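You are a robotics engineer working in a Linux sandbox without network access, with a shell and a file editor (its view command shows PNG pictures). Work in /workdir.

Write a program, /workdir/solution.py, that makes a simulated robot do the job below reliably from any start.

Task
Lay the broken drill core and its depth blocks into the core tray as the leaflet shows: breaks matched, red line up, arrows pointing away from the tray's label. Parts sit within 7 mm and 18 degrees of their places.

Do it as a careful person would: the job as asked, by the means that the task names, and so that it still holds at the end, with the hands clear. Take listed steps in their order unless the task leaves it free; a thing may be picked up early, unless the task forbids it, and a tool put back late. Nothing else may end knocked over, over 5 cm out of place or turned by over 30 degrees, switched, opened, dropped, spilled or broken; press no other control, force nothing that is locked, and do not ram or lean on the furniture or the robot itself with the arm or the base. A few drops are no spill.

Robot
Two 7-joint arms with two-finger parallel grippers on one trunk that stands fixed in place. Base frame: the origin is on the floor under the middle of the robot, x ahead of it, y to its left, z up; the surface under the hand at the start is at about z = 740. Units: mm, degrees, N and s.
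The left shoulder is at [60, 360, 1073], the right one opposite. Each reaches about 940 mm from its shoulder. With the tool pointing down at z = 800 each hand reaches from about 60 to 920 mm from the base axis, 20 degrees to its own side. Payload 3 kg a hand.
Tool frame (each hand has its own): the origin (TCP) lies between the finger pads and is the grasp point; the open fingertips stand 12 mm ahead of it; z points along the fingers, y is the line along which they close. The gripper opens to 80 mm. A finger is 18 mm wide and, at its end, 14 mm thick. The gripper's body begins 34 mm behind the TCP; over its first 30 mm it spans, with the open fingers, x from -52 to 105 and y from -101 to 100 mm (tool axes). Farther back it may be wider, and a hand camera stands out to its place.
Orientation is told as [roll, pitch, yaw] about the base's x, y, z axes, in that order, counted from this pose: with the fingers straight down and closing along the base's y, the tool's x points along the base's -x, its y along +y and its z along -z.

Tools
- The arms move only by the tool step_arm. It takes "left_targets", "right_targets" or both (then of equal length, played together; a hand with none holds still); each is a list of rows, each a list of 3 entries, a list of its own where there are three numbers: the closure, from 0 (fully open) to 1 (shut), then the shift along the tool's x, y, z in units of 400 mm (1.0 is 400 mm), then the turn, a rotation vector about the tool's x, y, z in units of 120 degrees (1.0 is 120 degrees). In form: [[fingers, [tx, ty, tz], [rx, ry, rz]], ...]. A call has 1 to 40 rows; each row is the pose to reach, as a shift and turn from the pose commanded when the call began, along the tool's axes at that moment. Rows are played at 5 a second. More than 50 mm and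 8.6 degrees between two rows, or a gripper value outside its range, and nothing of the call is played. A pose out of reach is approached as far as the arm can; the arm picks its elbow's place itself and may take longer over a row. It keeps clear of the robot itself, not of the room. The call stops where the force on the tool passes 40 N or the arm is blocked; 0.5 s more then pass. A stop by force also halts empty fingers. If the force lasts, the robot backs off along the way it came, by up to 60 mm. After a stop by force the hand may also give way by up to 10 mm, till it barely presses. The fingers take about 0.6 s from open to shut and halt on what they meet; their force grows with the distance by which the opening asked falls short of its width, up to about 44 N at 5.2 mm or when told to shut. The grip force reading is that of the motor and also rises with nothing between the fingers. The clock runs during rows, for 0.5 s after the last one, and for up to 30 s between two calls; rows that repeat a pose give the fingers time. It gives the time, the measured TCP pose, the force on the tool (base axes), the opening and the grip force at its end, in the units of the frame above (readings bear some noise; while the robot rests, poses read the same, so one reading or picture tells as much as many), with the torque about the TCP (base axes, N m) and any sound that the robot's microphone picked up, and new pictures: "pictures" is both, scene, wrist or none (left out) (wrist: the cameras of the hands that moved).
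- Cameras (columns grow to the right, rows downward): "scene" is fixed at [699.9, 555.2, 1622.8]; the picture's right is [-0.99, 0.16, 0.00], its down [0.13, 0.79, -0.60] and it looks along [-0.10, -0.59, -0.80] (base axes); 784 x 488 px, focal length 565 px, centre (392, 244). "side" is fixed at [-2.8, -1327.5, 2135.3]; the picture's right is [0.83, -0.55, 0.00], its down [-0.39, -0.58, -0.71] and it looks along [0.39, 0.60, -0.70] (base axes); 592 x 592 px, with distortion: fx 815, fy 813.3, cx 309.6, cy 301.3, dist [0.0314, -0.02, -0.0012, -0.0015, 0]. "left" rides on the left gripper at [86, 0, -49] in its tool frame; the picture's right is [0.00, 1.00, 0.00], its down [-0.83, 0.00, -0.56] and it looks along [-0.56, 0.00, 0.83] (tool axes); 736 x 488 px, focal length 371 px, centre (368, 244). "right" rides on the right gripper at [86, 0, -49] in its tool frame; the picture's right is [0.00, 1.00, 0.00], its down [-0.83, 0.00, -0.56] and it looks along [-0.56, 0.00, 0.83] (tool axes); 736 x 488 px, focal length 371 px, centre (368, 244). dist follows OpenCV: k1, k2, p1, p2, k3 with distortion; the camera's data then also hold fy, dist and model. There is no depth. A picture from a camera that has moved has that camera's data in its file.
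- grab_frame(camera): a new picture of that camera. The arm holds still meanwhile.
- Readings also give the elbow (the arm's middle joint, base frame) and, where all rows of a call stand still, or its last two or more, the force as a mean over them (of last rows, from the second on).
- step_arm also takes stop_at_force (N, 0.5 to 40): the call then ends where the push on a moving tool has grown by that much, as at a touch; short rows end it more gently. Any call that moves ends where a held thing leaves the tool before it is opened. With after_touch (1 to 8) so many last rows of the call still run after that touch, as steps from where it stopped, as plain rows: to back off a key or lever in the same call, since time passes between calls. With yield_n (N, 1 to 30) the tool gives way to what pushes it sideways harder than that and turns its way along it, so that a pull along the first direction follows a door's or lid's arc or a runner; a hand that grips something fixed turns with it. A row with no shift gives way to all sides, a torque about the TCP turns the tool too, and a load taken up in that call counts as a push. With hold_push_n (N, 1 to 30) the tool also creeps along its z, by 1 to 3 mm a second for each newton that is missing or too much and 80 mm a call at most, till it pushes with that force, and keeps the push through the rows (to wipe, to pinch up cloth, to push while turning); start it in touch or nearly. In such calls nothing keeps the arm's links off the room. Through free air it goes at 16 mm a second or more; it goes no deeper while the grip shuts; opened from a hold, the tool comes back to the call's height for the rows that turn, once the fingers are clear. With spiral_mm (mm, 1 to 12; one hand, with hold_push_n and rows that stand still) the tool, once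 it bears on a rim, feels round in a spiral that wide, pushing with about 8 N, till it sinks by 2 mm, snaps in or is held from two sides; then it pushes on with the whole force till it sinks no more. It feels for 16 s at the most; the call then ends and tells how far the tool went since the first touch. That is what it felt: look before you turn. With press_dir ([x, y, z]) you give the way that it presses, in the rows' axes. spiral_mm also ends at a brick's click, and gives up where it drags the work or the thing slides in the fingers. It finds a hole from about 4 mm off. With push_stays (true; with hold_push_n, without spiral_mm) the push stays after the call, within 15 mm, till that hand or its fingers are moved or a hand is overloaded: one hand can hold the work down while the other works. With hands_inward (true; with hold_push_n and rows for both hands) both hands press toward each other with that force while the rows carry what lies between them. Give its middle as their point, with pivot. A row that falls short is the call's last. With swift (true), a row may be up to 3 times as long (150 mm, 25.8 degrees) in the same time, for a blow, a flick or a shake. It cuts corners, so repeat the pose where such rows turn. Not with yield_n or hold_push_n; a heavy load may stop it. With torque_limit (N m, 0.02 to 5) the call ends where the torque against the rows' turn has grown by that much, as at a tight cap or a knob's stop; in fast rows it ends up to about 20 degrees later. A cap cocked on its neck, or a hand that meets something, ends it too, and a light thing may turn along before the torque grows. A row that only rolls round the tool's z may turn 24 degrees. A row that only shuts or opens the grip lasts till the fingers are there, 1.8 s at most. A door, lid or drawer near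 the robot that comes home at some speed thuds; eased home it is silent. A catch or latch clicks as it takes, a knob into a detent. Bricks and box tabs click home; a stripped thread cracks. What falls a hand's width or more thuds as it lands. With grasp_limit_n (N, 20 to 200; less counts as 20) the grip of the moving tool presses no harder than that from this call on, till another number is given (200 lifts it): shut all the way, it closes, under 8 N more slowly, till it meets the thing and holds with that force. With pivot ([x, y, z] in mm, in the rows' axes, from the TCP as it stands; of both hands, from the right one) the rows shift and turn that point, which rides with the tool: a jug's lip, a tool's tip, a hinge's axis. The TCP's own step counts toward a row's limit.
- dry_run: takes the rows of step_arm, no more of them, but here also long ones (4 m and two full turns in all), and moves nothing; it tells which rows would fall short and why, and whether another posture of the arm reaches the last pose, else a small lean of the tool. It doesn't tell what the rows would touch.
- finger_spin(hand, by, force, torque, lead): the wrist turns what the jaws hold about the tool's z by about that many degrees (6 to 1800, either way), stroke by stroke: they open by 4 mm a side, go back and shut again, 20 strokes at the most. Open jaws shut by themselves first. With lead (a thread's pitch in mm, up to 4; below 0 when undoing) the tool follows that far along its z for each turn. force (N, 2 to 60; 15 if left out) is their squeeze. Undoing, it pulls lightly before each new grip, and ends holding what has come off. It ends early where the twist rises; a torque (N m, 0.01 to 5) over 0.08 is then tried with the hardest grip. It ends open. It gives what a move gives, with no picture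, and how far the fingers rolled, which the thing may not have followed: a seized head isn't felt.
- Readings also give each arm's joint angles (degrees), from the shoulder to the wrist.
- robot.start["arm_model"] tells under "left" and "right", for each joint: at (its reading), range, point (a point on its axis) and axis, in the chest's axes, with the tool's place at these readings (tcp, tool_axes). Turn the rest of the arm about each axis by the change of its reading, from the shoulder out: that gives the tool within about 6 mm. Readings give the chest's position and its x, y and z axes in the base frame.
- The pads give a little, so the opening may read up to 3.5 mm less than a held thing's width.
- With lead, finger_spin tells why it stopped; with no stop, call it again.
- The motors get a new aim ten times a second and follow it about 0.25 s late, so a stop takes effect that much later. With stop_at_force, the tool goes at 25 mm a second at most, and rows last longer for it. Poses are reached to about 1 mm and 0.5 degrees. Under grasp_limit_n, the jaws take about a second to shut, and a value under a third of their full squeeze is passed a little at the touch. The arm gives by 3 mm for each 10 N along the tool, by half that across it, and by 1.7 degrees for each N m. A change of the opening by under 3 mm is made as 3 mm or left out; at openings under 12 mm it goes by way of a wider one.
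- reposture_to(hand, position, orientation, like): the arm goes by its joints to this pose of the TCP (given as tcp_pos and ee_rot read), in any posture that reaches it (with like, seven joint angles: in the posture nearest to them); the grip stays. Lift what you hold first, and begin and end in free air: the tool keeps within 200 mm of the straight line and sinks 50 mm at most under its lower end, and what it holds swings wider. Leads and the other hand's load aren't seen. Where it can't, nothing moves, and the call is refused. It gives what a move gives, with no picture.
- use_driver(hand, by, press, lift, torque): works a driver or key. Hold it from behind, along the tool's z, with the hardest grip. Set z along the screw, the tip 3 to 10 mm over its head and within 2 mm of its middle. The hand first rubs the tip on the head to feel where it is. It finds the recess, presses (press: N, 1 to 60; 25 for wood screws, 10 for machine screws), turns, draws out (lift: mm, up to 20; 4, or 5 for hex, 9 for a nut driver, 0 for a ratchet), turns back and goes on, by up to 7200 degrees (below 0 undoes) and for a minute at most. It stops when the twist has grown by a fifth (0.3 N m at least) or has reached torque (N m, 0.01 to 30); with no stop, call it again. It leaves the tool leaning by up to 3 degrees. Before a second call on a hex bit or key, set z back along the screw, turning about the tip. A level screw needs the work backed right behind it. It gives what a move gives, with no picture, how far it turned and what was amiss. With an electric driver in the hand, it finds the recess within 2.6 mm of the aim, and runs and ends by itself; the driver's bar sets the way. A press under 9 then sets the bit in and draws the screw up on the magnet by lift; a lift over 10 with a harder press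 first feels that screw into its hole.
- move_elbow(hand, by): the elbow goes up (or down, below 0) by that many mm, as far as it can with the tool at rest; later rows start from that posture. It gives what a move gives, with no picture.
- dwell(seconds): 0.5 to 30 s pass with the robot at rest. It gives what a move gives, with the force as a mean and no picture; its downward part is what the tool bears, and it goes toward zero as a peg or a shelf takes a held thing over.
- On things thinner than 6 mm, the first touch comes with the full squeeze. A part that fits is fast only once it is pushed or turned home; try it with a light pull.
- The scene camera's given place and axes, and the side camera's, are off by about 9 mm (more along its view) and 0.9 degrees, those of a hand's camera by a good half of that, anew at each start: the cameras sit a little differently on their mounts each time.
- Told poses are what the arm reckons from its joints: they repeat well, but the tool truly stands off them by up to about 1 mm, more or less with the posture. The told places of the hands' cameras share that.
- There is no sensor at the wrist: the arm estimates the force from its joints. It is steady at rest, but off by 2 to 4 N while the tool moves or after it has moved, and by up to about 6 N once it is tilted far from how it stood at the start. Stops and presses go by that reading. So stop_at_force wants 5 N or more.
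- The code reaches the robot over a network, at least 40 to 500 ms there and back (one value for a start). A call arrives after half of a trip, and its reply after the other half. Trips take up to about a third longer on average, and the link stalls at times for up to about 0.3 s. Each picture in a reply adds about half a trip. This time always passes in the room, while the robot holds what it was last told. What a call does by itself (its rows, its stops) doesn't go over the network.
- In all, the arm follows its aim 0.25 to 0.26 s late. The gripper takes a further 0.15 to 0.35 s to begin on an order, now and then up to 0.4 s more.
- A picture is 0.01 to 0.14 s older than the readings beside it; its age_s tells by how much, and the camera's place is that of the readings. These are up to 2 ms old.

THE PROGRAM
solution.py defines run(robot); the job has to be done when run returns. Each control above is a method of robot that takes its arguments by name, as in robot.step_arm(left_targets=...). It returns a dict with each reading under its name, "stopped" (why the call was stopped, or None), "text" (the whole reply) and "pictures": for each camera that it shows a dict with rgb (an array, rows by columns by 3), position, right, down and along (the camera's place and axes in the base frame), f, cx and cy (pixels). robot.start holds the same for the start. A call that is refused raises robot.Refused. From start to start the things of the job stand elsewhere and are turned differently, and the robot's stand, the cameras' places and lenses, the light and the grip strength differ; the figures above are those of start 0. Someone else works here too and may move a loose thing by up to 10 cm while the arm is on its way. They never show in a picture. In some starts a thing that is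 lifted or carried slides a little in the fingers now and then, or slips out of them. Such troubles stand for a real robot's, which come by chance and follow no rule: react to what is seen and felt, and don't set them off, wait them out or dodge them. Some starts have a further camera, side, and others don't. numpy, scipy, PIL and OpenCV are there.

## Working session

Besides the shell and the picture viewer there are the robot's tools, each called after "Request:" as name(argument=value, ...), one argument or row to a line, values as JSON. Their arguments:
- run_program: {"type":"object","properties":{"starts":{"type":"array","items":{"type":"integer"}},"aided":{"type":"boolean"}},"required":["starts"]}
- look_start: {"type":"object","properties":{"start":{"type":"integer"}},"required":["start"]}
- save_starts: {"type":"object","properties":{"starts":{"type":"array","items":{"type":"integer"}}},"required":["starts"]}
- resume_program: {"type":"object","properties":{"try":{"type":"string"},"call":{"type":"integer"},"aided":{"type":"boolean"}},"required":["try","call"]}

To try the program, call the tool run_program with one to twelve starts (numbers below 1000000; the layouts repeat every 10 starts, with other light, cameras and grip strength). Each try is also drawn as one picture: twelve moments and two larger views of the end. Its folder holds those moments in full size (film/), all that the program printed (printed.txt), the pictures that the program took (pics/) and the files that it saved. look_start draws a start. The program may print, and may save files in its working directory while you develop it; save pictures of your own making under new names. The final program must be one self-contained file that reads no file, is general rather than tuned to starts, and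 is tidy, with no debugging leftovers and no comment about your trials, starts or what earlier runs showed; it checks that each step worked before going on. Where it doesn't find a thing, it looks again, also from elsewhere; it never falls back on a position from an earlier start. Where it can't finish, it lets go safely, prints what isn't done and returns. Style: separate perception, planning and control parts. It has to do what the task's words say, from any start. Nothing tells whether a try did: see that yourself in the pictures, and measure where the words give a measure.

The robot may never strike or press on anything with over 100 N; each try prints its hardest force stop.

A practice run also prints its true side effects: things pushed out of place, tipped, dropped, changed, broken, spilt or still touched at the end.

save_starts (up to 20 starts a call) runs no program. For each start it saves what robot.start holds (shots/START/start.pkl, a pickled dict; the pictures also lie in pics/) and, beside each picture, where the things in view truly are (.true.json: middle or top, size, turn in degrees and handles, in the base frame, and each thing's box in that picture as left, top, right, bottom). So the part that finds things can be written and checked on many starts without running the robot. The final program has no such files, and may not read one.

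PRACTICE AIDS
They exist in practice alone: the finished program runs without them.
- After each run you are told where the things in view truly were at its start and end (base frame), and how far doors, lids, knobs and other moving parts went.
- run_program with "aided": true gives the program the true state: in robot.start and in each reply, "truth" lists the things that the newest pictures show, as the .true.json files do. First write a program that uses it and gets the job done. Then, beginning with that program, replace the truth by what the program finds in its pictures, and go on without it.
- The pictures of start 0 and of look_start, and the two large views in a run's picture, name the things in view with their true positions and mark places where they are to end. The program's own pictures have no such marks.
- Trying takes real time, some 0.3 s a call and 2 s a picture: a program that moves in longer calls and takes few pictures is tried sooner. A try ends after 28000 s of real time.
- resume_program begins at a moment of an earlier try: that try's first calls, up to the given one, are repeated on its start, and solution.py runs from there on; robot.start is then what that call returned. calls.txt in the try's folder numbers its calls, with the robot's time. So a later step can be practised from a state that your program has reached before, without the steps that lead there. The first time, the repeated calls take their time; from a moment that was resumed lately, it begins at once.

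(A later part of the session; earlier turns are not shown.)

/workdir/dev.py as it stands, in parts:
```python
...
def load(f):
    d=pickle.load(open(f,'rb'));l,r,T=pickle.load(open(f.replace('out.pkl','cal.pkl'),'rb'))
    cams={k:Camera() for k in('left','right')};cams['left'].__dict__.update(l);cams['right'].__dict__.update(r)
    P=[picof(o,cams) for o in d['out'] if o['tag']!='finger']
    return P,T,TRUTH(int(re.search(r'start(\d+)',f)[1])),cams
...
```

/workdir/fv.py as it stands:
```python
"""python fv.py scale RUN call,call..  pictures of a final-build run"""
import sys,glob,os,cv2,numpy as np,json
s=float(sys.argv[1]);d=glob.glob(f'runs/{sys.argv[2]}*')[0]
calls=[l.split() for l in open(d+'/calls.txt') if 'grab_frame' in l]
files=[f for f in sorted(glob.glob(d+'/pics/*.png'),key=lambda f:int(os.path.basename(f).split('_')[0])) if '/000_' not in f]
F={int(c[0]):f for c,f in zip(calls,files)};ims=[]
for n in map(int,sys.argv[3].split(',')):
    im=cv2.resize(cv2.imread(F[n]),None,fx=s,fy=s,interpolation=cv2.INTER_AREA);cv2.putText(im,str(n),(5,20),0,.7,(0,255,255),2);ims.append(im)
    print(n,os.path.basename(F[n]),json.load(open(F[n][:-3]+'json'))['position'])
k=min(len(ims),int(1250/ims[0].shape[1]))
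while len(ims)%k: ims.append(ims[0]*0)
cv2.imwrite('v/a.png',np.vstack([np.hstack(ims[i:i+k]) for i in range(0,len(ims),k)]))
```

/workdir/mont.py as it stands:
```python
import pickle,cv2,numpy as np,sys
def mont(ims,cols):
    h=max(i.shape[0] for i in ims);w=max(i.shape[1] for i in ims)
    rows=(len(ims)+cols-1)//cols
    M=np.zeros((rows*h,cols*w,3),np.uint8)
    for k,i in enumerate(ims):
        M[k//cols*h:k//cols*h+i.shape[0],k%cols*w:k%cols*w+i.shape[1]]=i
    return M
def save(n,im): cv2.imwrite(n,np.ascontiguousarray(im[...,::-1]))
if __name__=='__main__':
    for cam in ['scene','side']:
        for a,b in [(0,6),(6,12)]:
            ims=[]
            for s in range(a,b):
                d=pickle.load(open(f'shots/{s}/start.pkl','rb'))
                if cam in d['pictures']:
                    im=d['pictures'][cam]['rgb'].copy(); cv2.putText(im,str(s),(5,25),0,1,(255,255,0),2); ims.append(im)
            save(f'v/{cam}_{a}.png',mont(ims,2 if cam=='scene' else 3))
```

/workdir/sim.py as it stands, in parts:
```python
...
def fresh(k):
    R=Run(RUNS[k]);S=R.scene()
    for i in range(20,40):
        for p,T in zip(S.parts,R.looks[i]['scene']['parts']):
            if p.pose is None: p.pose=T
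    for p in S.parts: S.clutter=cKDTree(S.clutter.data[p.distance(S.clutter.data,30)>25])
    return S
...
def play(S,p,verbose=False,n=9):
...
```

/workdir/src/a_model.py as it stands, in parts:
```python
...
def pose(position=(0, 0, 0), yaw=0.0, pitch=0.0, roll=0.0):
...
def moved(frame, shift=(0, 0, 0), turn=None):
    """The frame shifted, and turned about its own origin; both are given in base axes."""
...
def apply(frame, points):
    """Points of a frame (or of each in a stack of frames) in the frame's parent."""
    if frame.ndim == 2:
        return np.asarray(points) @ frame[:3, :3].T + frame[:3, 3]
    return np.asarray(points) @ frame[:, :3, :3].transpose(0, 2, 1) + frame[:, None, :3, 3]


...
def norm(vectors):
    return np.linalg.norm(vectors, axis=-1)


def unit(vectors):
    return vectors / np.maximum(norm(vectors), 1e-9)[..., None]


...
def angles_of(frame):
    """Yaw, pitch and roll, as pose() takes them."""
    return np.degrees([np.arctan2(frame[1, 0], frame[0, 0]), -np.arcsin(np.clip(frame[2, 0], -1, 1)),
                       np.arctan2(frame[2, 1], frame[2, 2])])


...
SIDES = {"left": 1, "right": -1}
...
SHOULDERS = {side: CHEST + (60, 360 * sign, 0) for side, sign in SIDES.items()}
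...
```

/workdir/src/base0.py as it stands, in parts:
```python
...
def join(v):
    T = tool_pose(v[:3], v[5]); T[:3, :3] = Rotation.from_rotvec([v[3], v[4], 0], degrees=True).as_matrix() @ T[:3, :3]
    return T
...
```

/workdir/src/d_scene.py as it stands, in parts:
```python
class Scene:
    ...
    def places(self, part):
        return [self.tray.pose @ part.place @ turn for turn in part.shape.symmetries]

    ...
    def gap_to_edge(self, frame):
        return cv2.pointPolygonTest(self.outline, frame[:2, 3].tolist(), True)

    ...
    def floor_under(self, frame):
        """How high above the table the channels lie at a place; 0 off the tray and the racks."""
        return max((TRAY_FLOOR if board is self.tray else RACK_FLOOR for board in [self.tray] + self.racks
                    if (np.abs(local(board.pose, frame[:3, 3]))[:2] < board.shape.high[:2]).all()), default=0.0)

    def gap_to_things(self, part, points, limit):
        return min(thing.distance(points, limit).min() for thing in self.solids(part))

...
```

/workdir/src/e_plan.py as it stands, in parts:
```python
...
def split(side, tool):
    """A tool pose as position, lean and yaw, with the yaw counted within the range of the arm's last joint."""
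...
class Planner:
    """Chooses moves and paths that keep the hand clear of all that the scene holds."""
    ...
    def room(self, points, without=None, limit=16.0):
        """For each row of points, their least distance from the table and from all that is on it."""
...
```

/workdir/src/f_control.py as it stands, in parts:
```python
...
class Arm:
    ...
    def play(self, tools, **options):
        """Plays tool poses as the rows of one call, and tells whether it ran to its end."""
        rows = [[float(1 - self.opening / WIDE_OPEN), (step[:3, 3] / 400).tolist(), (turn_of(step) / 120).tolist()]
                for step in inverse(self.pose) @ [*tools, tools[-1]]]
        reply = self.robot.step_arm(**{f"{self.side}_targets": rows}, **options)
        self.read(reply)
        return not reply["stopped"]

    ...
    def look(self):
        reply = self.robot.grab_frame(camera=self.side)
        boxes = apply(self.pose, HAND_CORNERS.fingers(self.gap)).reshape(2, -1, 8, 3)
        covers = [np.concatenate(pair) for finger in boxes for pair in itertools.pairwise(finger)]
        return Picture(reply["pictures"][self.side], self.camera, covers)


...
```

View /workdir/runs/055_start107/film.png

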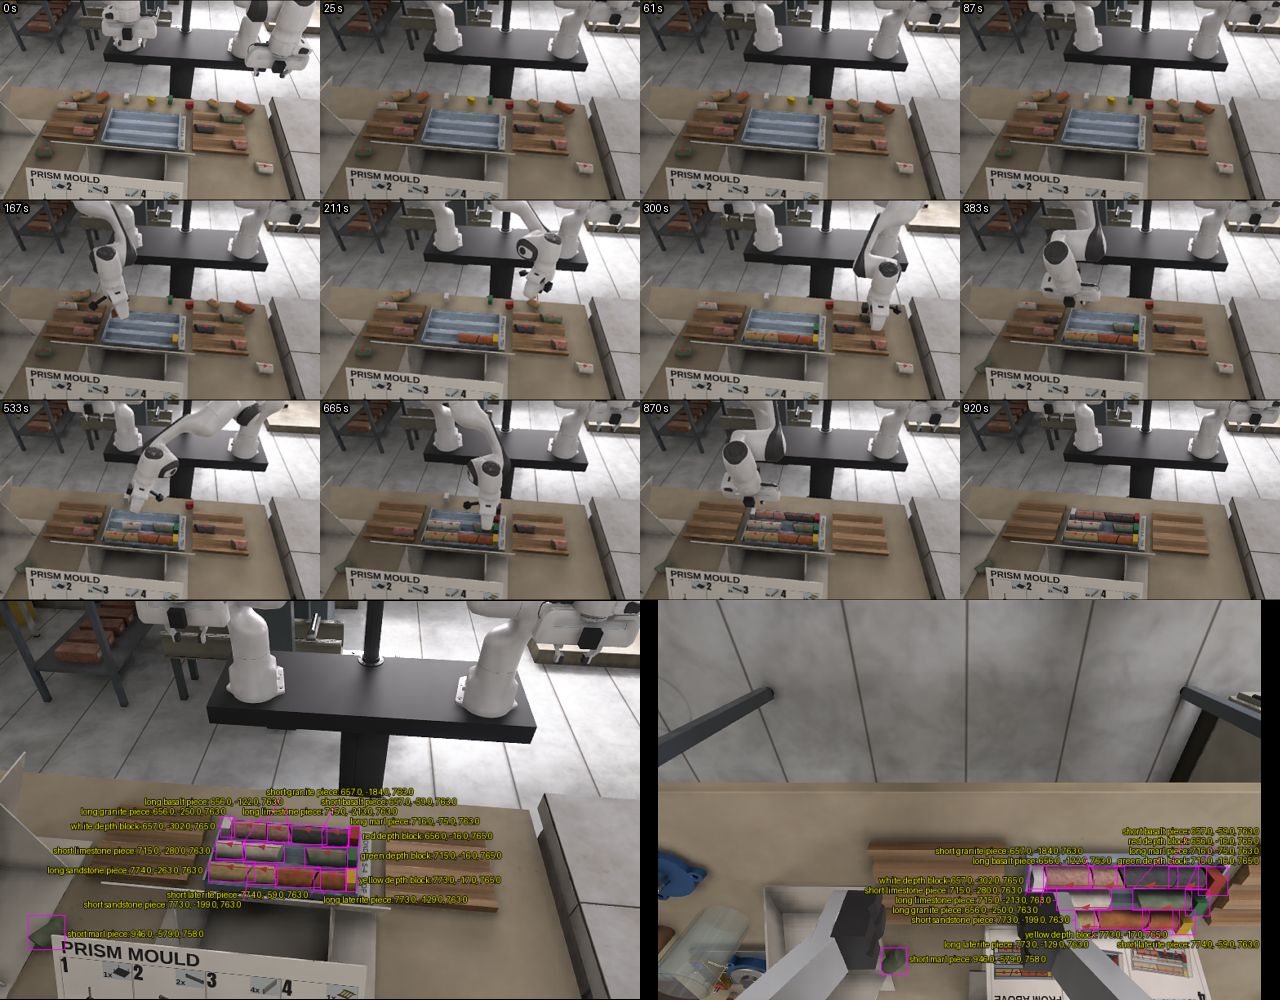

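```bash
cd /workdir && awk '$2>320 && $2<470' runs/055_start107/calls.txt | tr '\n' ';' | sed 's/step_arm/S/g; s/grab_frame/LOOK/g; s/ s / /g'; python - <<'EOF'
import cv2,numpy as np,json
d='runs/055_start107/pics/'
ims=[]
for n in ('187','189','195','201','203','207'):
    im=cv2.resize(cv2.imread(d+n+'_right.png'),None,fx=.56,fy=.56,interpolation=cv2.INTER_AREA);cv2.putText(im,n,(5,20),0,.7,(0,255,255),2);ims.append(im)
    print(n,json.load(open(d+n+'_right.json'))['position'])
cv2.imwrite('v/a.png',np.vstack([np.hstack(ims[:3]),np.hstack(ims[3:])]))
EOF
```

```text
151 322.1 S;152 323.5 S;153 324.4 reposture_to;154 329.5 S;155 330.9 S;156 331.0 LOOK;157 334.9 S;158 335.0 LOOK;159 339.1 S;160 340.7 S;161 342.3 S;162 346.7 S;163 346.8 LOOK;164 349.9 S;165 355.1 S;166 360.1 S;167 363.9 S;168 364.0 LOOK;169 368.9 S;170 369.0 LOOK;171 372.8 S;172 374.4 S;173 376.0 S;174 376.1 LOOK;175 383.0 S;176 383.1 LOOK;177 385.8 S;178 385.9 LOOK;179 390.6 S;180 390.7 LOOK;181 393.2 S;182 393.4 LOOK;183 398.0 S;184 398.1 LOOK;185 400.7 S;186 400.8 LOOK;187 405.4 S;188 405.5 LOOK;189 408.1 S;190 408.2 LOOK;191 412.9 S;192 414.3 S;193 414.4 LOOK;194 417.0 S;195 417.1 LOOK;196 422.0 S;197 422.1 LOOK;198 424.7 S;199 424.8 LOOK;200 429.6 S;201 431.0 S;202 431.1 LOOK;203 435.0 S;204 436.6 S;205 438.2 S;206 441.8 S;207 445.4 S;208 445.5 LOOK;209 449.4 S;210 450.8 S;211 452.4 S;212 452.5 LOOK;213 457.6 S;214 459.1 S;215 459.9 reposture_to;216 464.9 S;217 466.3 S;218 466.5 LOOK;187 [863.5, -585.7, 894.3]
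189 [622.3, -537.2, 924.8]
195 [915.4, -522.2, 1000.0]
201 [889.0, -557.5, 991.3]
203 [630.0, -536.9, 924.4]
207 [624.4, -542.2, 923.6]
```

View /workdir/v/a.png

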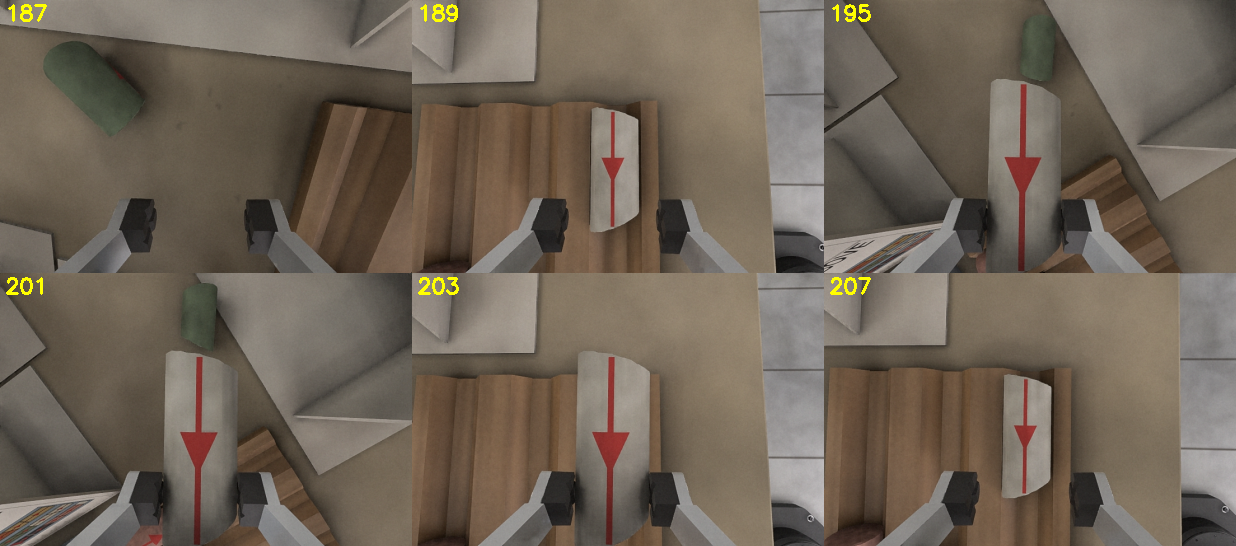

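```bash
cd /workdir && cat dev.py; echo ------; cat sim.py; echo ------; cat t74.py; echo -----; cat t53.py; ls -d runs/*/state.pkl | tr '\n' ' '
```

```text
import os
os.environ['OMP_NUM_THREADS']='1';os.environ['OPENBLAS_NUM_THREADS']='1'
import glob,pickle,re,time,sys
from mont import mont,save
for f in sorted(glob.glob('/workdir/src/[a-z]_*.py')): exec(compile(open(f).read(),f,'exec'))
np.set_printoptions(precision=2,suppress=True,linewidth=170)
TR={0:(715,-259),1:(765,-59),2:(715,-109),3:(765,-159),4:(715,-109),5:(715,-259),6:(715,-159),7:(715,-159),8:(715,-59),9:(715,-59)}
def toolof(o,side):
    r,p,y=o[side+'_ee_rot'];return pose(o[side+'_tcp_pos'],y,p,r)@np.diag([-1.,1,-1,1])
def fingers(gap):
    out=[]
    for s in(1,-1):
        out.append(np.array([(x,s*(gap/2+y),z) for x in(-9.5,9.5) for y,z in((0,12.5),(14,12.5),(0,-7),(16,-7))]))
        out.append(np.array([(x,s*(gap/2+y),z) for x in(-11,11) for y,z in((9,-6),(17,-6),(14,-34),(28,-30))]))
    return out
def picof(o,cams,side=None):
    side=side or o['side'];T=toolof(o,side)
    return Picture(o['pictures'][side],cams[side],[apply(T,c) for c in fingers(o[side+'_finger_gap'])])
def draw(p,items,im=None,others=(),g=1.3,s=1):
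    if im is None: im=cv2.resize(np.clip(p.rgb*g,0,255).astype(np.uint8),None,fx=s,fy=s,interpolation=cv2.INTER_CUBIC)
    for sh,T in items:
        e=find_edges(p,sh,T,[o for o in others if o.pose is not T],3)
        if e is None: continue
        for a,w in zip(p.project(apply(T,e.points)),e.weights):
            u,v=((a+.5)*s-.5).round().astype(int);im[max(v,0):v+min(s,2),max(u,0):u+min(s,2)]=(0,255,0) if w>.5 else (255,0,255)
    return im
def load(f):
    d=pickle.load(open(f,'rb'));l,r,T=pickle.load(open(f.replace('out.pkl','cal.pkl'),'rb'))
    cams={k:Camera() for k in('left','right')};cams['left'].__dict__.update(l);cams['right'].__dict__.update(r)
    P=[picof(o,cams) for o in d['out'] if o['tag']!='finger']
    return P,T,TRUTH(int(re.search(r'start(\d+)',f)[1])),cams
def TRUTH(s):
    import json
    T={}
    for st in (s%10,s%10+10):
        for f in sorted(glob.glob(f'/workdir/shots/{st}/pics/*.true.json')):
            for t in json.load(open(f))['things']: T.setdefault(t['name'],t)
    return T
SETS=[f.replace('cal.pkl','out.pkl') for f in sorted(glob.glob('/workdir/runs/00[56]_*/cal.pkl'))]
SH={n:s for _,r in LEAFLET for n,_,s in r}
class Run:
    def __init__(s,name):
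        s.dir=glob.glob(f'/workdir/runs/{name}*')[0] if '/' not in name else name
        s.d=pickle.load(open(s.dir+'/state.pkl','rb'));s.looks=s.d['looks'];s.start=int(re.search(r'start(\d+)',s.dir)[1])
        s.files=[f for f in sorted(glob.glob(s.dir+'/pics/*.png'),key=lambda f:int(os.path.basename(f).split('_')[0])) if '/000_' not in f]
        s.files=s.files[max(0,len(s.files)-len(s.looks)):];s.cams={k:Camera() for k in SIDES}
        for k in SIDES: s.cams[k].__dict__.update(s.d['cams'][k])
    def idx(s,n): return [l['n'] for l in s.looks].index(n)
    def pic(s,i):
        l=s.looks[i];return Picture(dict(l['shot'],rgb=np.ascontiguousarray(cv2.imread(s.files[i])[...,::-1])),s.cams[l['side']],list(l['covers']))
    def scene(s,i=None):
        v=s.d['survey'];d=v if i is None else s.looks[i]['scene']
        S=Scene();S.tray.pose=d['tray'];S.height=v['tray'][2,3];S.racks=[Thing(RACK,r) for r in d['racks']];S.bare=v['bare'].copy();S.clutter=cKDTree(v['obst'])
        if v['leaflet']: S.leaflet=Thing(leaflet_stand(v['leaflet'][0]),v['leaflet'][1])
        for p,T,h in zip(S.parts,d['parts'],d['held']):p.pose=T;p.held=h
        for a,b in zip(s.looks[:(i or 0)],s.looks[1:]):
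            for p,A,B in zip(S.parts,a['scene']['parts'],b['scene']['parts']):
                if A is None and B is not None: S.clutter=cKDTree(S.clutter.data[Thing(p.shape,B).distance(S.clutter.data,30)>25])
        S.find_outline();return S
def part_of(S,name): return [p for p in S.parts if p.name.startswith(name)][0]
def mapim(S):
    O=S.clutter.data;pts=O[np.argsort(O[:,2])];im=cv2.resize(np.dstack([S.bare*70]*3).astype(np.uint8),None,fx=2,fy=2,interpolation=0)
    for t in S.solids(): cv2.polylines(im,[cv2.convexHull(((apply(t.pose,t.shape.corners)[:,1::-1]-[-1000,380])/2).astype(np.int32))],True,(255,255,255))
    col=cv2.applyColorMap(np.clip((pts[:,2]-720)*.8,0,255).astype(np.uint8),cv2.COLORMAP_TURBO)[:,0,::-1]
    for q,k in zip(((pts[:,:2]-[380,-1000])/2).astype(int),col):
        if q.min()>=0: im[q[0]:q[0]+2,q[1]:q[1]+2]=k
    return im
def crop(v,items,c,others=(),h=120,mm=45,body=True):
    s=h/(mm*v.focal/norm(v.eye-c));u,w=v.project(c)
    M=np.array([[s,0,h-s*u],[0,s,h-s*w]])
    im=cv2.warpAffine(np.clip(v.rgb*1.3,0,255).astype(np.uint8),M,(2*h,2*h),flags=cv2.INTER_CUBIC)
    for sh,T in items:
        e=None if T is None else find_edges(v,sh,T,others,3)
        if e is None: continue
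        for a,k in zip(v.project(apply(T,e.points)),e.weights):
            x,y=(M@np.r_[a,1]).round().astype(int)
            if min(x,y)>=0: im[y:y+2,x:x+2]=(0,255,0) if k>.5 else (255,0,255)
    if not body: return im
    b=cv2.warpAffine((v.body(items[0][0])*v.open*255).astype(np.uint8),M,(2*h,2*h))
    return np.vstack([im,np.dstack([b]*3)])
def sheet(ims,k=6,f='v/a.png'):
    ims=list(ims);k=min(k,len(ims))
    while len(ims)%k: ims.append(ims[0]*0)
    cv2.imwrite(f,np.vstack([np.hstack(ims[i:i+k]) for i in range(0,len(ims),k)])[...,::-1])
def lab(im,t):
    im=np.ascontiguousarray(im);cv2.putText(im,t,(3,14),0,.45,(255,255,0),1);return im
------
# offline planner simulator: tumbled parts
from dev import *
RUNS=['014_start10','016_start21','014_start12','016_start23','012_start4','016_start25','015_start16','015_start17','015_start18','016_start9']
def fresh(k):
    R=Run(RUNS[k]);S=R.scene()
    for i in range(20,40):
        for p,T in zip(S.parts,R.looks[i]['scene']['parts']):
            if p.pose is None: p.pose=T
    for p in S.parts: S.clutter=cKDTree(S.clutter.data[p.distance(S.clutter.data,30)>25])
    return S
def settle(S,p,T):
    if S.misfit(p,T)[0]<1: return T
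    r=p.shape.rests_near(T)[0];yaw=angles_of(T@inverse(r))[0]
    return pose((T[0,3],T[1,3],S.height+S.floor_under(T)),yaw)@r
def after_roll(m): return stroked(m.part,STROKE*unit((m.end-m.part.pose)[:3,3]*(1,1,0)))
def play(S,p,verbose=False,n=9):
    P=Planner(S);out=[];t=time.time()
    for k in range(n):
        m=P.next_move(p)
        if not m.side and (r:=P.take_rake(p)).side:
            p.pose=stroked(p,P.raking(p,r.part)[0]);out.append('rake%.0f'%r.cost);continue
        if not m.side: m=P.fetch_rake(p);out.append('fetch')
        if not m.side: out.append('NONE');break
        m.part.pose=after_roll(m) if m.kind is touches else settle(S,m.part,m.end)
        if m.kind is touches: out.append('roll')
        out.append('%s%s%.0f%s'%('' if m.part is p else '*',m.side[0].upper() if m.kind is skew_grasps else m.side[0],m.cost,'' if S.misfit(m.part)[0]<1 else '(%.0f,%.0f t%.0f)'%(*m.part.pose[:2,3],tilt_of(m.part.pose))))
        if S.misfit(p)[0]<1 and S.misfit(p)[1]<8: break
    return bool(S.misfit(p)[0]<1 and S.misfit(p)[1]<8),' '.join(out),time.time()-t
if __name__=='__main__':
    rng=np.random.default_rng(int(sys.argv[1]));kind=sys.argv[2];bad=0
    for k in range(10):
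      for rep in range(int(sys.argv[3])):
        S=fresh(k);idx=[i for i,p in enumerate(S.parts) if isinstance(p.shape,Block)==(kind!='core')]
        i=rng.choice(idx);p=S.parts[i]
        for q in S.parts[:i]: q.pose=S.places(q)[0]
        a,b=p.pose[:3,3],S.places(p)[0][:3,3]
        if kind=='core': att=p.shape.rests[rng.integers(20)] if rng.random()<.6 else pose((0,0,p.shape.length/2),0,90,rng.uniform(0,360))
        else: att=p.shape.rests[rng.choice([1,2,3,2,3,4,5,6])]
        for _ in range(300):
            c=a+(b-a)*rng.random()+rng.normal(0,25,3);c[2]=S.height
            T=pose(c,rng.uniform(0,360))@att
            if kind=='table' and S.floor_under(T): continue
            T=S.let_down(p.shape,T,T[:3,3]+300*Z)
            if S.gap_to_edge(T)>15 and S.gap_to_things(p,apply(T,p.shape.skin),5)>(-1.6 if S.floor_under(T) else 1): break
        p.pose=T;ok,s,dt=play(S,p);bad+=not ok
        print(k,p.name[:12],T[:3,3].round(),angles_of(T).round(),'OK' if ok else 'FAIL',s,'%.0fs'%dt,flush=True)
    print('bad',bad)
------
from sim import *
k=int(sys.argv[1])
for i in range(5):
  for mode in ('out','rolled'):
    if mode=='out' and i: continue
    S=fresh(k);p=S.parts[i];S.bare|=S.tray.distance(GROUND+S.height*Z,10)>50
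    for q in S.parts:
        S.bare|=q.distance(GROUND+(S.height+10)*Z,30)<25
        if q is not p or mode=='rolled': q.pose=S.places(q)[0]
    if mode=='rolled': p.pose=p.pose@pose(roll=18)
    print(k,i,mode,play(S,p),[play(S,q)[:2] for q in S.parts if S.misfit(q)[0]>1],flush=True)
-----
# the other person's moves, offline
from sim import *
rng=np.random.default_rng(int(sys.argv[1]));mode=sys.argv[2];n=bad=0
for k in range(10):
    S0=fresh(k)
    D=[min(norm(p.pose[:3,3]-s) for s in SHOULDERS.values()) for p in S0.parts]
    idx=[i for i,p in enumerate(S0.parts) if (D[i]>840)==(mode=='far') and not S0.floor_under(p.pose)]
    for i in idx*int(sys.argv[3]):
        S=fresh(k);p=S.parts[i]
        for q in S.parts[:i]: q.pose=S.places(q)[0]
        for _ in range(200):
            a=rng.uniform(0,2*np.pi);w=rng.uniform(50,100)*np.array([np.cos(a),np.sin(a),0])
            right=np.cross(p.pose[:3,0],Z)
            T=moved(p.pose@pose(roll=18*round(np.degrees(w@right/18)/18)*isinstance(p.shape,Core)),w)
            if S.gap_to_edge(T)>30 and all(S.gap_to_things(p,apply(moved(T,-f*w),p.shape.skin),5)>1 and Planner(S).room(apply(moved(T,-f*w+9*Z),p.shape.skin)[None],p)[0]>0 for f in (0,.3,.6)): break
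        else: continue
        p.pose=T;ok,s,dt=play(S,p,n=24);bad+=not ok;n+=1
        print(k,i,p.name[:12],T[:3,3].round(),angles_of(T).round(),'d%.0f'%min(norm(T[:3,3]-s) for s in SHOULDERS.values()),'OK' if ok else 'FAIL',s,'%.0fs'%dt,flush=True)
print('bad',bad,'of',n)
runs/010_start4/state.pkl runs/011_start4/state.pkl runs/012_start1/state.pkl runs/012_start4/state.pkl runs/012_start9/state.pkl runs/014_start10/state.pkl runs/014_start12/state.pkl runs/014_start13/state.pkl runs/014_start15/state.pkl runs/015_start11/state.pkl runs/015_start15/state.pkl runs/015_start16/state.pkl runs/015_start17/state.pkl runs/015_start18/state.pkl runs/015_start19/state.pkl runs/016_start21/state.pkl runs/016_start23/state.pkl runs/016_start25/state.pkl runs/016_start9/state.pkl runs/017_start1/state.pkl runs/017_start19/state.pkl runs/017_start5/state.pkl runs/017_start9/state.pkl runs/018_start31/state.pkl runs/018_start34/state.pkl runs/018_start35/state.pkl runs/018_start38/state.pkl runs/018_start39/state.pkl runs/019_start30/state.pkl runs/019_start32/state.pkl runs/019_start33/state.pkl runs/019_start36/state.pkl runs/019_start37/state.pkl runs/019_start41/state.pkl runs/020_start42/state.pkl runs/020_start44/state.pkl runs/020_start46/state.pkl runs/020_start47/state.pkl runs/021_start50/state.pkl runs/021_start51/state.pkl runs/021_start52/state.pkl runs/021_start53/state.pkl runs/021_start54/state.pkl runs/022_start25/state.pkl runs/022_start36/state.pkl runs/022_start41/state.pkl runs/022_start52/state.pkl runs/022_start54/state.pkl runs/023_start54/state.pkl runs/023_start55/state.pkl runs/023_start56/state.pkl runs/023_start57/state.pkl runs/023_start58/state.pkl runs/023_start59/state.pkl runs/024_start60/state.pkl runs/024_start61/state.pkl runs/024_start62/state.pkl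 runs/024_start63/state.pkl runs/024_start64/state.pkl runs/024_start65/state.pkl runs/025_start66/state.pkl runs/025_start67/state.pkl runs/025_start68/state.pkl runs/025_start69/state.pkl runs/025_start70/state.pkl runs/025_start71/state.pkl runs/026_start70/state.pkl runs/027_start70/state.pkl runs/028_start70/state.pkl runs/028_start72/state.pkl runs/028_start73/state.pkl runs/028_start74/state.pkl runs/028_start75/state.pkl runs/028_start79/state.pkl runs/029_start79/state.pkl runs/030_start79/state.pkl runs/031_start79/state.pkl runs/032_start79/state.pkl runs/033_start76/state.pkl runs/033_start77/state.pkl runs/033_start78/state.pkl runs/033_start79/state.pkl runs/033_start80/state.pkl runs/033_start89/state.pkl runs/039_start91/state.pkl runs/040_start91/state.pkl runs/041_start33/state.pkl runs/044_start33/state.pkl runs/045_start91/state.pkl runs/046_start91/state.pkl runs/047_start91/state.pkl runs/048_start76/state.pkl runs/049_start76/state.pkl runs/052_start91/state.pkl runs/053_start91/state.pkl 
```

```bash
cd /workdir && cat src/d_scene.py
```

```text
class Scene:
    """What is known of the table and of the things on it."""
    DOUBTFUL, FAIR, SURE, BEYOND_DOUBT, LIKELIER = 0.22, 0.35, 0.5, 0.8, 1.12

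    def __init__(self):
        self.parts = [Part(name, shape, pose((x, y, TRAY_FLOOR - shape.low[2])))
                      for y, row in LEAFLET for name, x, shape in row]
        self.tray, self.racks = Thing(TRAY), []
        self.height = TABLE_HEIGHT
        self.bare, self.outline = np.zeros(GROUND.shape[:2], bool), None
        self.leaflet, self.clutter = None, cKDTree(np.empty((0, 3)))

    def boards(self):
        return [] if self.tray.pose is None else [self.tray, Thing(LABEL, self.tray.pose)] + self.racks

    def known_parts(self, without=None):
        return [part for part in self.parts if part.pose is not None and part is not without]

    def parts_shown(self, picture, spot, radius):
        """The parts around a spot that a picture shows whole."""
        return [part for part in self.known_parts()
                if norm(part.pose[:3, 3] - spot) < radius and picture.shows(apply(part.pose, part.shape.corners)).all()]

    def things(self, without=None):
        return self.boards() + self.known_parts(without)

    def solids(self, without=None):
        return self.things(without) + ([self.leaflet] if self.leaflet else [])

    def places(self, part):
        return [self.tray.pose @ part.place @ turn for turn in part.shape.symmetries]

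    def misfit(self, part, frame=None):
        """How far a part is, or would be at some pose, off its place, in mm and in degrees."""
        frame = part.pose if frame is None else frame
        if frame is None:
            return np.inf, np.inf
        steps = inverse(np.array(self.places(part))) @ frame
        return norm(steps[0, :3, 3]), norm(turn_of(steps)).min()

    def find_tray(self, pictures):
        """Finds the tray roughly, and its label's end by the colour."""
        label = grid(np.arange(-182, -164, 3), np.arange(-60, 61, 10), [5]).reshape(-1, 3)
        pale = [picture.share("pale") for picture in pictures]
        self.tray.pose = max(next(board_guesses(pictures, TRAY, self.height), [])[::2], default=None,
                             key=lambda guess: seen_share(pictures, pale, apply(guess, label)).mean())
        return self.tray.pose is not None

    def calibrate(self, pictures, cameras):
        """Fits the tray's pose and the cameras' mounts together; at first without the channels, which look alike."""
        found = Fit(self.tray.pose, 0.0, 0)
        for _ in range(3):
            for shape, reaches in ((PLAIN_TRAY, (40, 30, 22, 16, 12)), (TRAY, (8, 6, 5, 3, 2, 1, 1))):
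                found = fit(pictures, shape, moved(found.pose, (TABLE_HEIGHT - found.pose[2, 3]) * Z), (), reaches,
                            (20, 20, 4, 0.05, 0.05, 5), cameras=cameras)
            if found.score > self.BEYOND_DOUBT:
                break
        self.tray.pose, self.height = found.pose, found.pose[2, 3]
        return found.score > 0.7

    def fit_board(self, pictures, shape, guess):
        views = sorted(pictures, key=lambda picture: -picture.shows(apply(guess, shape.corners)).sum())[:4]
        return fit(views, shape, guess, self.known_parts(), (7, 5, 3, 2, 1.5), (10, 10, 0.3, 0.05, 0.05, 4))

    def measure_tray(self, picture):
        """Refines the tray's pose from close by."""
        found = fit([picture], TRAY, self.tray.pose, self.known_parts(), (4, 2, 1, 1), (0.5, 2, 0.1, 0.02, 0.02, 0.3))
        if found.score > self.FAIR:
            self.tray.pose = moved(found.pose, (self.height - found.pose[2, 3]) * Z)

    def find_racks(self, pictures):
        fits = [max((self.fit_board(pictures, RACK, guess) for guess in guesses[:2]), key=score_of)
                for guesses in board_guesses(pictures, RACK, self.height)]
        self.racks = [Thing(RACK, found.pose) for found in fits if found.score > 0.25]

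    def follow_rack(self, picture, rack):
        """Finds a rack anew where a picture shows that it has been shoved aside."""
        found = self.fit_board([picture], RACK, rack.pose)
        if found.count > 80 and found.score < self.SURE:
            shifts = grid(*[np.arange(-24, 25, 12)] * 2, [0]).reshape(-1, 3)
            found = max((self.fit_board([picture], RACK, moved(rack.pose, shift)) for shift in shifts), key=score_of)
            if found.count > 80 and found.score > self.BEYOND_DOUBT:
                rack.pose = found.pose

    def find_clutter(self, triples, pictures):
        """Maps all else that stands up from the table as a cloud of points, with the room under it taken as solid."""
        def unexplained(points):
            points = points[(points[:, 2] > self.height + 25) & ~vacant(pictures, points)]
            for thing in self.solids():
                points = points[thing.distance(points, 30) > 25]
            return points

        known = [apply(thing.pose, thing.shape.corners) for thing in self.solids()]
        cloud = unexplained(np.concatenate([stereo_points(*order, known) for first, middle, last in triples
                                            for order in ((first, last, middle), (middle, last, first))]))
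        cloud = thinned(cloud[cKDTree(cloud).query_ball_point(cloud, 10, return_length=True) >= 10], 4)
        beneath = thinned(np.concatenate([cloud - drop * Z for drop in range(8, 400, 8)]), 8)
        self.clutter = cKDTree(np.concatenate([cloud, unexplained(beneath)]))

    def note_bare_table(self, picture):
        points = GROUND + self.height * Z
        steep = unit(picture.eye - points)[..., 2] > 0.5
        self.bare |= steep & (sample(picture.open * picture.share("table"), picture.project(points)) > 0.7)

    def find_outline(self):
        """The table's outline: the hull of the bare patches that hang together with the tray."""
        points = GROUND + self.height * Z
        tray = self.tray.distance(points, 10) < 5
        top = ndimage.binary_opening(self.bare, iterations=2) | tray
        labels = ndimage.label(ndimage.binary_dilation(top, iterations=6))[0]
        self.outline = cv2.convexHull(np.float32(points[top & (labels == labels[tray][0]), :2]))

    def gap_to_edge(self, frame):
        return cv2.pointPolygonTest(self.outline, frame[:2, 3].tolist(), True)

    def over_table(self, frame):
        rows, columns = np.abs(GROUND[:, 0, 0] - frame[0, 3]) < 22, np.abs(GROUND[0, :, 1] - frame[1, 3]) < 22
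        foot = np.array([[*frame[:2, 3], self.height]])
        return self.bare[rows][:, columns].any() or any(board.distance(foot, 60)[0] < 60 for board in self.boards())

    def floor_under(self, frame):
        """How high above the table the channels lie at a place; 0 off the tray and the racks."""
        return max((TRAY_FLOOR if board is self.tray else RACK_FLOOR for board in [self.tray] + self.racks
                    if (np.abs(local(board.pose, frame[:3, 3]))[:2] < board.shape.high[:2]).all()), default=0.0)

    def gap_to_things(self, part, points, limit):
        return min(thing.distance(points, limit).min() for thing in self.solids(part))

    def plausible(self, pictures, part, frame):
        """Whether a pose puts a part on the table, in no other thing's room and nowhere seen to be empty."""
        body = apply(frame, 0.6 * part.shape.skin)
        return (self.over_table(frame) and 0 < body[:, 2].min() - self.height < 60
                and self.gap_to_things(part, body, 1) > 0
                and all(seen_through(picture, part.shape, frame) < 0.3 for picture in pictures))

    def let_down(self, shape, frame, eye):
        """A level pose, slid along the line of sight until the shape bears on the table, a rack or the tray."""
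        ray, floor = (eye - frame[:3, 3]) / (eye[2] - frame[2, 3]), self.height + self.floor_under(frame)
        skin = apply(frame, shape.skin)
        shifts = (floor - apply(frame, shape.corners)[:, 2].min() + np.arange(16)[:, None]) * ray
        depths = -np.min([board.distance(skin + shifts[:, None], 1) for board in self.boards()], axis=(0, 2))
        return moved(frame, shifts[np.argmax(depths < 1.5)])

    def fit_lying(self, views, part, frame):
        """Fits a part near a pose, given that it lies level."""
        rest, rolls = part.shape.rests_near(frame)[0], isinstance(part.shape, Core)
        yaw, _, roll = angles_of(frame @ inverse(rest))
        level = pose(frame[:3, 3], yaw, 0, roll * rolls) @ moved(rest, -rest[:3, 3])
        found = fit_part(views, part.shape, self.let_down(part.shape, level, views[0].eye), self.things(part),
                         slack=(8, 8, 0.05, 15 if rolls else 0.2, 0.2, 15), axes=pose(yaw=yaw))
        return found._replace(score=found.score * self.LIKELIER)

    def weighed(self, views, part, found):
        """A fit with its score weighed by how usual its pose is, and by whether the part's print confirms it."""
        frame = found.pose
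        if isinstance(part.shape, Core):
            oddness = mark_hidden(views, frame) + abs(frame[2, 0])
        else:
            oddness = 2 * ((frame[2, 2] < 0.95) - max(print_seen(view, part.shape, frame) for view in views))
        oddness -= 2 * np.less(self.misfit(part, frame), (5, 12)).all()
        return found._replace(score=found.score / self.LIKELIER ** oddness)

    def best_fit(self, pictures, views, part, guesses):
        """The best plausible fit of a part to some of the pictures, from any of some rough poses.

        Where a part has room to lie level, it is unlikely to hang above that in much the same attitude.
        """
        fits, size = [], norm(part.shape.high)
        for guess in guesses:
            free = fit_part(views, part.shape, guess, self.things(part))
            if free.score > 0.1:
                lying = self.fit_lying(views, part, free.pose)
                rise = free.pose[2, 3] - lying.pose[2, 3]
                if rise < 3 and alike(free.pose, lying.pose, 15, np.degrees(7 / size)):
                    free = free._replace(pose=lying.pose)
                elif alike(free.pose, lying.pose, 60, np.degrees(max(rise, 7) / size)):
                    afloat = self.gap_to_things(part, apply(lying.pose, part.shape.skin), 1) > -4
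                    free = free._replace(score=free.score / self.LIKELIER ** (4 * afloat))
                fits += [lying, free]
        return max((self.weighed(views, part, found) for found in fits if self.plausible(pictures, part, found.pose)),
                   key=score_of, default=NO_FIT)

    def sighting(self, pictures, part, spot):
        """The best fit of a part to the patch of colour at a spot."""
        def best_of(attitudes):
            return self.best_fit(pictures, views, part, rough_poses(views, part.shape, spot, attitudes))

        found, views = NO_FIT, None
        for _ in range(2):
            spot = np.r_[spot[:2], self.height + 20]
            if views != (views := best_views(pictures, part.shape, spot)):
                found = best_of(part.shape.outlines)
                if found.score < self.SURE * self.LIKELIER:
                    found = max(found, best_of(part.shape.stands), key=score_of)
                if found.score < self.BEYOND_DOUBT and self.gap_to_things(part, spot[None], 35) < 35:
                    found = max(found, best_of(part.shape.leanings), key=score_of)
            if found.score > self.DOUBTFUL:
                spot = found.pose[:3, 3]
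        return found

    def find_parts(self, pictures):
        """Looks for all parts that have no known pose. Doubtful sightings are kept as clues."""
        missing = [part for part in self.parts if part.pose is None and not part.held]
        sightings = [(self.sighting(pictures, part, spot), part) for part in missing
                     for spot in spots_like(pictures, part.shape, self.height) if self.over_table(pose(spot))]
        for found, part in sorted(sightings, key=lambda pair: -pair[0].score):
            if part.pose is None and found.score > self.DOUBTFUL and self.plausible([], part, found.pose):
                if found.score > self.SURE:
                    part.pose = found.pose
                    self.clutter = cKDTree(self.clutter.data[part.distance(self.clutter.data, 30) > 25])
                elif not any(alike(clue, found.pose, 30, 180) for clue in part.clues):
                    part.clues.append(found.pose)

    def measure(self, picture, part):
        """Fits a part anew near its known pose, or notes that it isn't there."""
        views = [picture]
        found = max(self.weighed(views, part, self.fit_lying(views, part, part.pose)),
                    self.best_fit(views, views, part, [part.pose]), key=score_of)
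        if found.score < self.BEYOND_DOUBT:
            found = max(found, self.sighting(views, part, part.pose[:3, 3]), key=score_of)
        frames = found.pose @ np.array(part.shape.symmetries)
        frame = frames[norm(turn_of(inverse(part.pose) @ frames)).argmin()]
        if found.score > (self.DOUBTFUL if alike(frame, part.pose, 4, 8) else self.FAIR):
            part.pose = frame
        else:
            part.lose()

    def review(self, picture, sought=()):
        """Takes in a new picture: measures the sought parts anew, and notes which others have left or turned up."""
        self.note_bare_table(picture)
        for rack in self.racks:
            self.follow_rack(picture, rack)
        for part in self.known_parts():
            if part not in sought and seen_through(picture, part.shape, part.pose) > 0.4:
                part.lose()
        for part in sought:
            self.measure(picture, part)
        self.find_parts([picture])

    def measure_grasp(self, picture, part, tool, grasp):
        """The tool's pose in the frame of the part that it holds, as the picture shows it."""
        slack = (4, 0.4, 4, 6 if isinstance(part.shape, Core) else 1, 8, 1)
        best = Fit(tool @ inverse(grasp), self.FAIR, 0)
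        for x, z, pitch in [(0, 0, 0)] + list(itertools.product((0, -10, 10), (4,), (0, -15, 15))):
            guess = tool @ pose((x, 0, z), 0, pitch) @ inverse(grasp)
            best = max(best, fit([picture], part.shape, guess, slack=slack, axes=tool), key=score_of)
            if best.score > 0.7:
                break
        return inverse(best.pose) @ tool
```

```bash
cd /workdir && cat > t76.py <<'EOF'
# far pieces shifted and turned, offline
from sim import *
def cases(seed,reps):
    rng=np.random.default_rng(seed)
    for k in range(10):
        S0=fresh(k)
        D=[min(norm(p.pose[:3,3]-s) for s in SHOULDERS.values()) for p in S0.parts]
        idx=[i for i,p in enumerate(S0.parts) if D[i]>840 and not S0.floor_under(p.pose)]
        for i in idx*reps:
            S=fresh(k);p=S.parts[i]
            for q in S.parts[:i]: q.pose=S.places(q)[0]
            for _ in range(200):
                a=rng.uniform(0,2*np.pi);w=rng.uniform(50,100)*np.array([np.cos(a),np.sin(a),0])
                right=np.cross(p.pose[:3,0],Z)
                T=moved(p.pose@pose(roll=18*round(np.degrees(w@right/18)/18)),w,rng.uniform(-50,50)*Z)
                if S.gap_to_edge(T)>30 and all(S.gap_to_things(p,apply(moved(T,-f*w),p.shape.skin),5)>1 and Planner(S).room(apply(moved(T,-f*w+9*Z),p.shape.skin)[None],p)[0]>0 for f in (0,.3,.6)): break
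            else: continue
            p.pose=T;yield k,i,S,p
def tell(k,i,p,T):
    s=SHOULDERS[min(SIDES,key=lambda s:norm(T[:3,3]-SHOULDERS[s]))];o=unit((T[:3,3]-s)*(1,1,0))
    return '%d %2d %-12s %s %s d%.0f off%.0f'%(k,i,p.name[:12],T[:2,3].round(),angles_of(T).round()[::2],norm(T[:3,3]-s),np.degrees(np.arccos(abs(o@T[:3,0]))))
if __name__=='__main__':
    n=bad=0;fails=[]
    for k,i,S,p in cases(int(sys.argv[1]),int(sys.argv[2])):
        T=p.pose;n+=1
        if min(norm(T[:3,3]-s) for s in SHOULDERS.values())<860: continue
        ok,s,dt=play(S,p,n=24);bad+=not ok
        print(tell(k,i,p,T),'OK' if ok else 'FAIL',s,'%.0fs'%dt,flush=True)
        if not ok: fails.append((k,i,T))
    print('bad',bad,'of',n);pickle.dump(fails,open('v/fails%s.pkl'%sys.argv[1],'wb'))
EOF
(timeout 560 python t76.py 1 4 > o1.txt &  timeout 560 python t76.py 2 4 > o2.txt; wait); grep -h -E "FAIL|bad" o1.txt o2.txt | cut -c1-170; wc -l o1.txt o2.txt
```

```text
0  7 short marl p [ 969. -640.] [-46. -72.] d1002 off29 FAIL rake21 rake19 rake15 rake14 rake12 rake14 rake14 rake18 rake18 rake13 fetch NONE 25s
0  3 short sandst [958. 236.] [ 47. 145.] d959 off55 FAIL fetch *r3(540,-12 t0) rake12 rake12 rake14 rake12 fetch NONE 11s
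0  7 short marl p [ 981. -601.] [-42. 162.] d1003 off28 FAIL fetch NONE 6s
1  2 long laterit [959. 182.] [163.   0.] d969 off6 FAIL *l11(604,-168 t0) fetch NONE 5s
3  1 short lateri [ 950. -572.] [ 169. -109.] d968 off2 FAIL fetch NONE 4s
3  1 short lateri [ 996. -499.] [-168.  107.] d997 off21 FAIL rake17 rake16 rake16 rake15 rake12 fetch NONE 8s
5  2 long laterit [967.  67.] [ 53. 126.] d1003 off70 FAIL fetch NONE 5s
5  2 long laterit [973.  56.] [ 27. 162.] d1013 off46 FAIL fetch NONE 5s
5  9 short limest [965. 271.] [ 8. 55.] d962 off14 FAIL fetch NONE 4s
7  7 short marl p [ 963. -564.] [-35. 107.] d978 off23 FAIL rake14 rake15 fetch NONE 6s
bad 10 of 96
0  3 short sandst [938. 264.] [66. 37.] d938 off72 FAIL fetch *r3(540,-12 t0) rake20 rake18 rake12 fetch NONE 10s
0  7 short marl p [ 943. -685.] [-19.  90.] d992 off1 FAIL fetch NONE 4s
3 13 short granit [998. 184.] [-54. 106.] d1005 off43 FAIL fetch NONE 6s
3  1 short lateri [ 971. -555.] [164. -55.] d983 off4 FAIL fetch NONE 4s
4  8 long limesto [ 943. -353.] [  1. -73.] d937 off1 FAIL fetch NONE 4s
5  9 short limest [973. 242.] [ 19. 109.] d973 off26 FAIL rake10 rake8 fetch NONE 6s
5  9 short limest [956. 253.] [22. 55.] d956 off29 FAIL rake5 fetch NONE 5s
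5  7 short marl p [ 875. -709.] [ 72. -71.] d941 off84 FAIL rake17 rake13 fetch NONE 6s
bad 8 of 96
   87 o1.txt
   89 o2.txt
  176 total
```

```bash
cd /workdir && python - <<'EOF'
import glob,os,json
d='runs/055_start105'
calls=[l.split() for l in open(d+'/calls.txt') if 'grab_frame' in l]
files=[f for f in sorted(glob.glob(d+'/pics/*.png'),key=lambda f:int(os.path.basename(f).split('_')[0])) if '/000_' not in f]
out=[]
for c,f in list(zip(calls,files))[23:]:
    p=json.load(open(f[:-3]+'json'))['position'];out.append('%s:%s%d,%d,%d'%(c[0],f[-6]=='f' and 'L' or 'R',p[0],p[1],p[2]))
print(' '.join(out))
EOF
```

```text
66:R553,-283,883 71:R687,-115,887 75:R687,-116,887 78:R499,-747,868 85:R768,-241,874 89:R762,-239,875 95:L917,139,902 101:L594,-243,874 105:L596,-225,902 113:R639,-282,868 118:R769,-311,874 122:R760,-312,875 125:R475,-58,868 130:R768,-380,874 134:R763,-379,874 138:R689,-538,880 143:R770,-281,875 147:R763,-283,875 151:R587,-233,874 156:R714,-201,879 160:R714,-201,879 162:R631,40,874 167:R714,-255,872 171:R714,-255,871 174:R897,-666,906 181:R538,-201,878 185:R532,-201,907 187:R537,-264,882 193:R715,-167,887 197:R713,-167,888 200:R633,-541,878 206:R714,-396,872 210:R713,-397,872 217:L884,248,903 224:L590,-150,874 228:L590,-136,903 235:R636,-183,867 240:R714,-468,872 245:R715,-468,874 247:R540,-741,868 254:R655,-205,872 258:R655,-204,874 260:R700,-579,874 266:R656,-238,871 270:R659,-239,874 272:R554,59,881 279:R662,-121,888 283:R662,-119,886 290:R716,252,894 298:R641,-336,902 303:R627,-331,909 305:R666,-353,1004 307:R665,-164,1004 309:R625,-284,967 311:R664,-369,875 316:R651,-372,889 320:R648,-375,889 322:R658,-369,874 327:R646,-370,873 331:R644,-369,877 335:R512,-455,867 341:R655,-435,872 345:R660,-436,873 347:R592,1,867 353:R657,-486,872 358:R657,-467,911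 363:R656,-461,917 368:R494,-179,884 373:R493,-127,886 378:R496,-230,885 386:R498,-233,926 388:R666,-354,1004 390:R665,-163,1004 392:R548,-218,955 394:R659,-453,873 401:R637,-129,839 405:R635,-125,869 411:L499,-160,822 417:L565,-264,888 421:L564,-263,916 430:R633,-264,868 435:R655,-486,873 439:R655,-484,876 441:R635,-130,867 448:R655,-435,871 453:R655,-436,871 458:R656,-435,874 464:R471,-180,843 468:R471,-180,872 470:R666,-354,1004 472:R665,-163,1004 474:R520,-179,963 476:R661,-390,875 482:R636,-91,838 486:R637,-90,869 488:R636,-180,867 496:R657,-266,872 502:R661,-267,873 505:R660,-327,874 510:R655,-305,874 515:R658,-304,874 520:R657,-301,877 525:R474,-184,847 529:R475,-183,879 531:R665,-353,1004 533:R665,-163,1003 535:R519,-182,963 537:R660,-261,873 542:R470,-319,839 546:R470,-323,869 549:R627,-184,882 556:R519,-184,964 563:L645,-128,902 570:L651,-177,894 572:L646,-191,902 579:L645,-217,893 586:R642,-154,867 593:R662,-135,875 599:R658,-133,877 602:R666,-355,1003 604:R664,-163,1004 611:L652,-38,882 616:L655,-30,881 620:L657,-29,883 627:R471,-318,866 632:R655,-237,872 636:R658,-239,873 639:R636,-99,867 645:R656,-368,873 649:R659,-369,872 651:R664,-353,1004 653:R665,-164,1004
```

View /workdir/runs/055_start105/film.png

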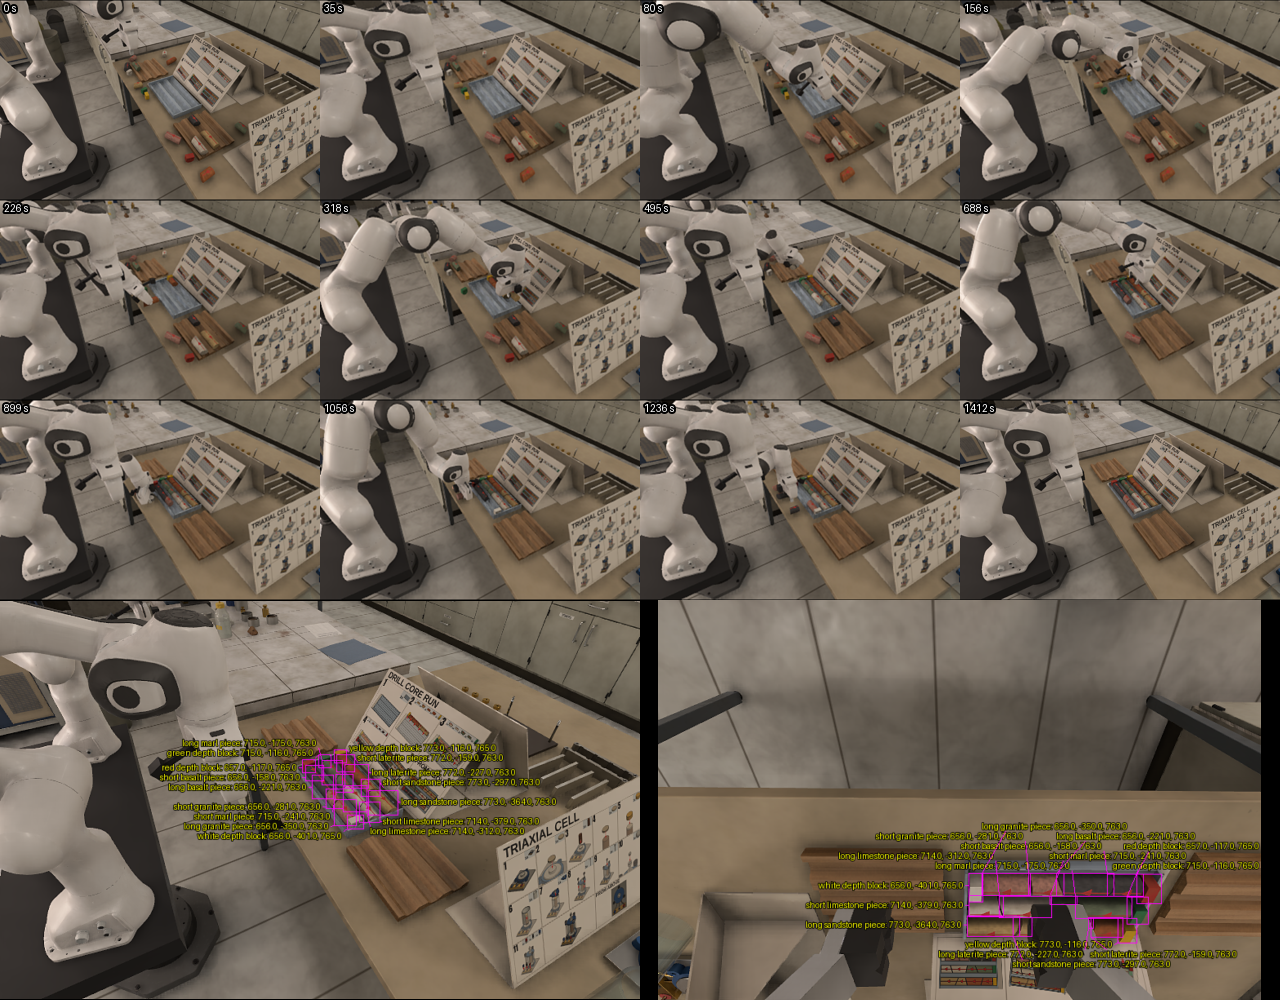

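```bash
cd /workdir && python fv.py .56 055_start105 270,279,283,298,303,305,320,331,345,353,363,388 >/dev/null
```

```text
(no output)
```

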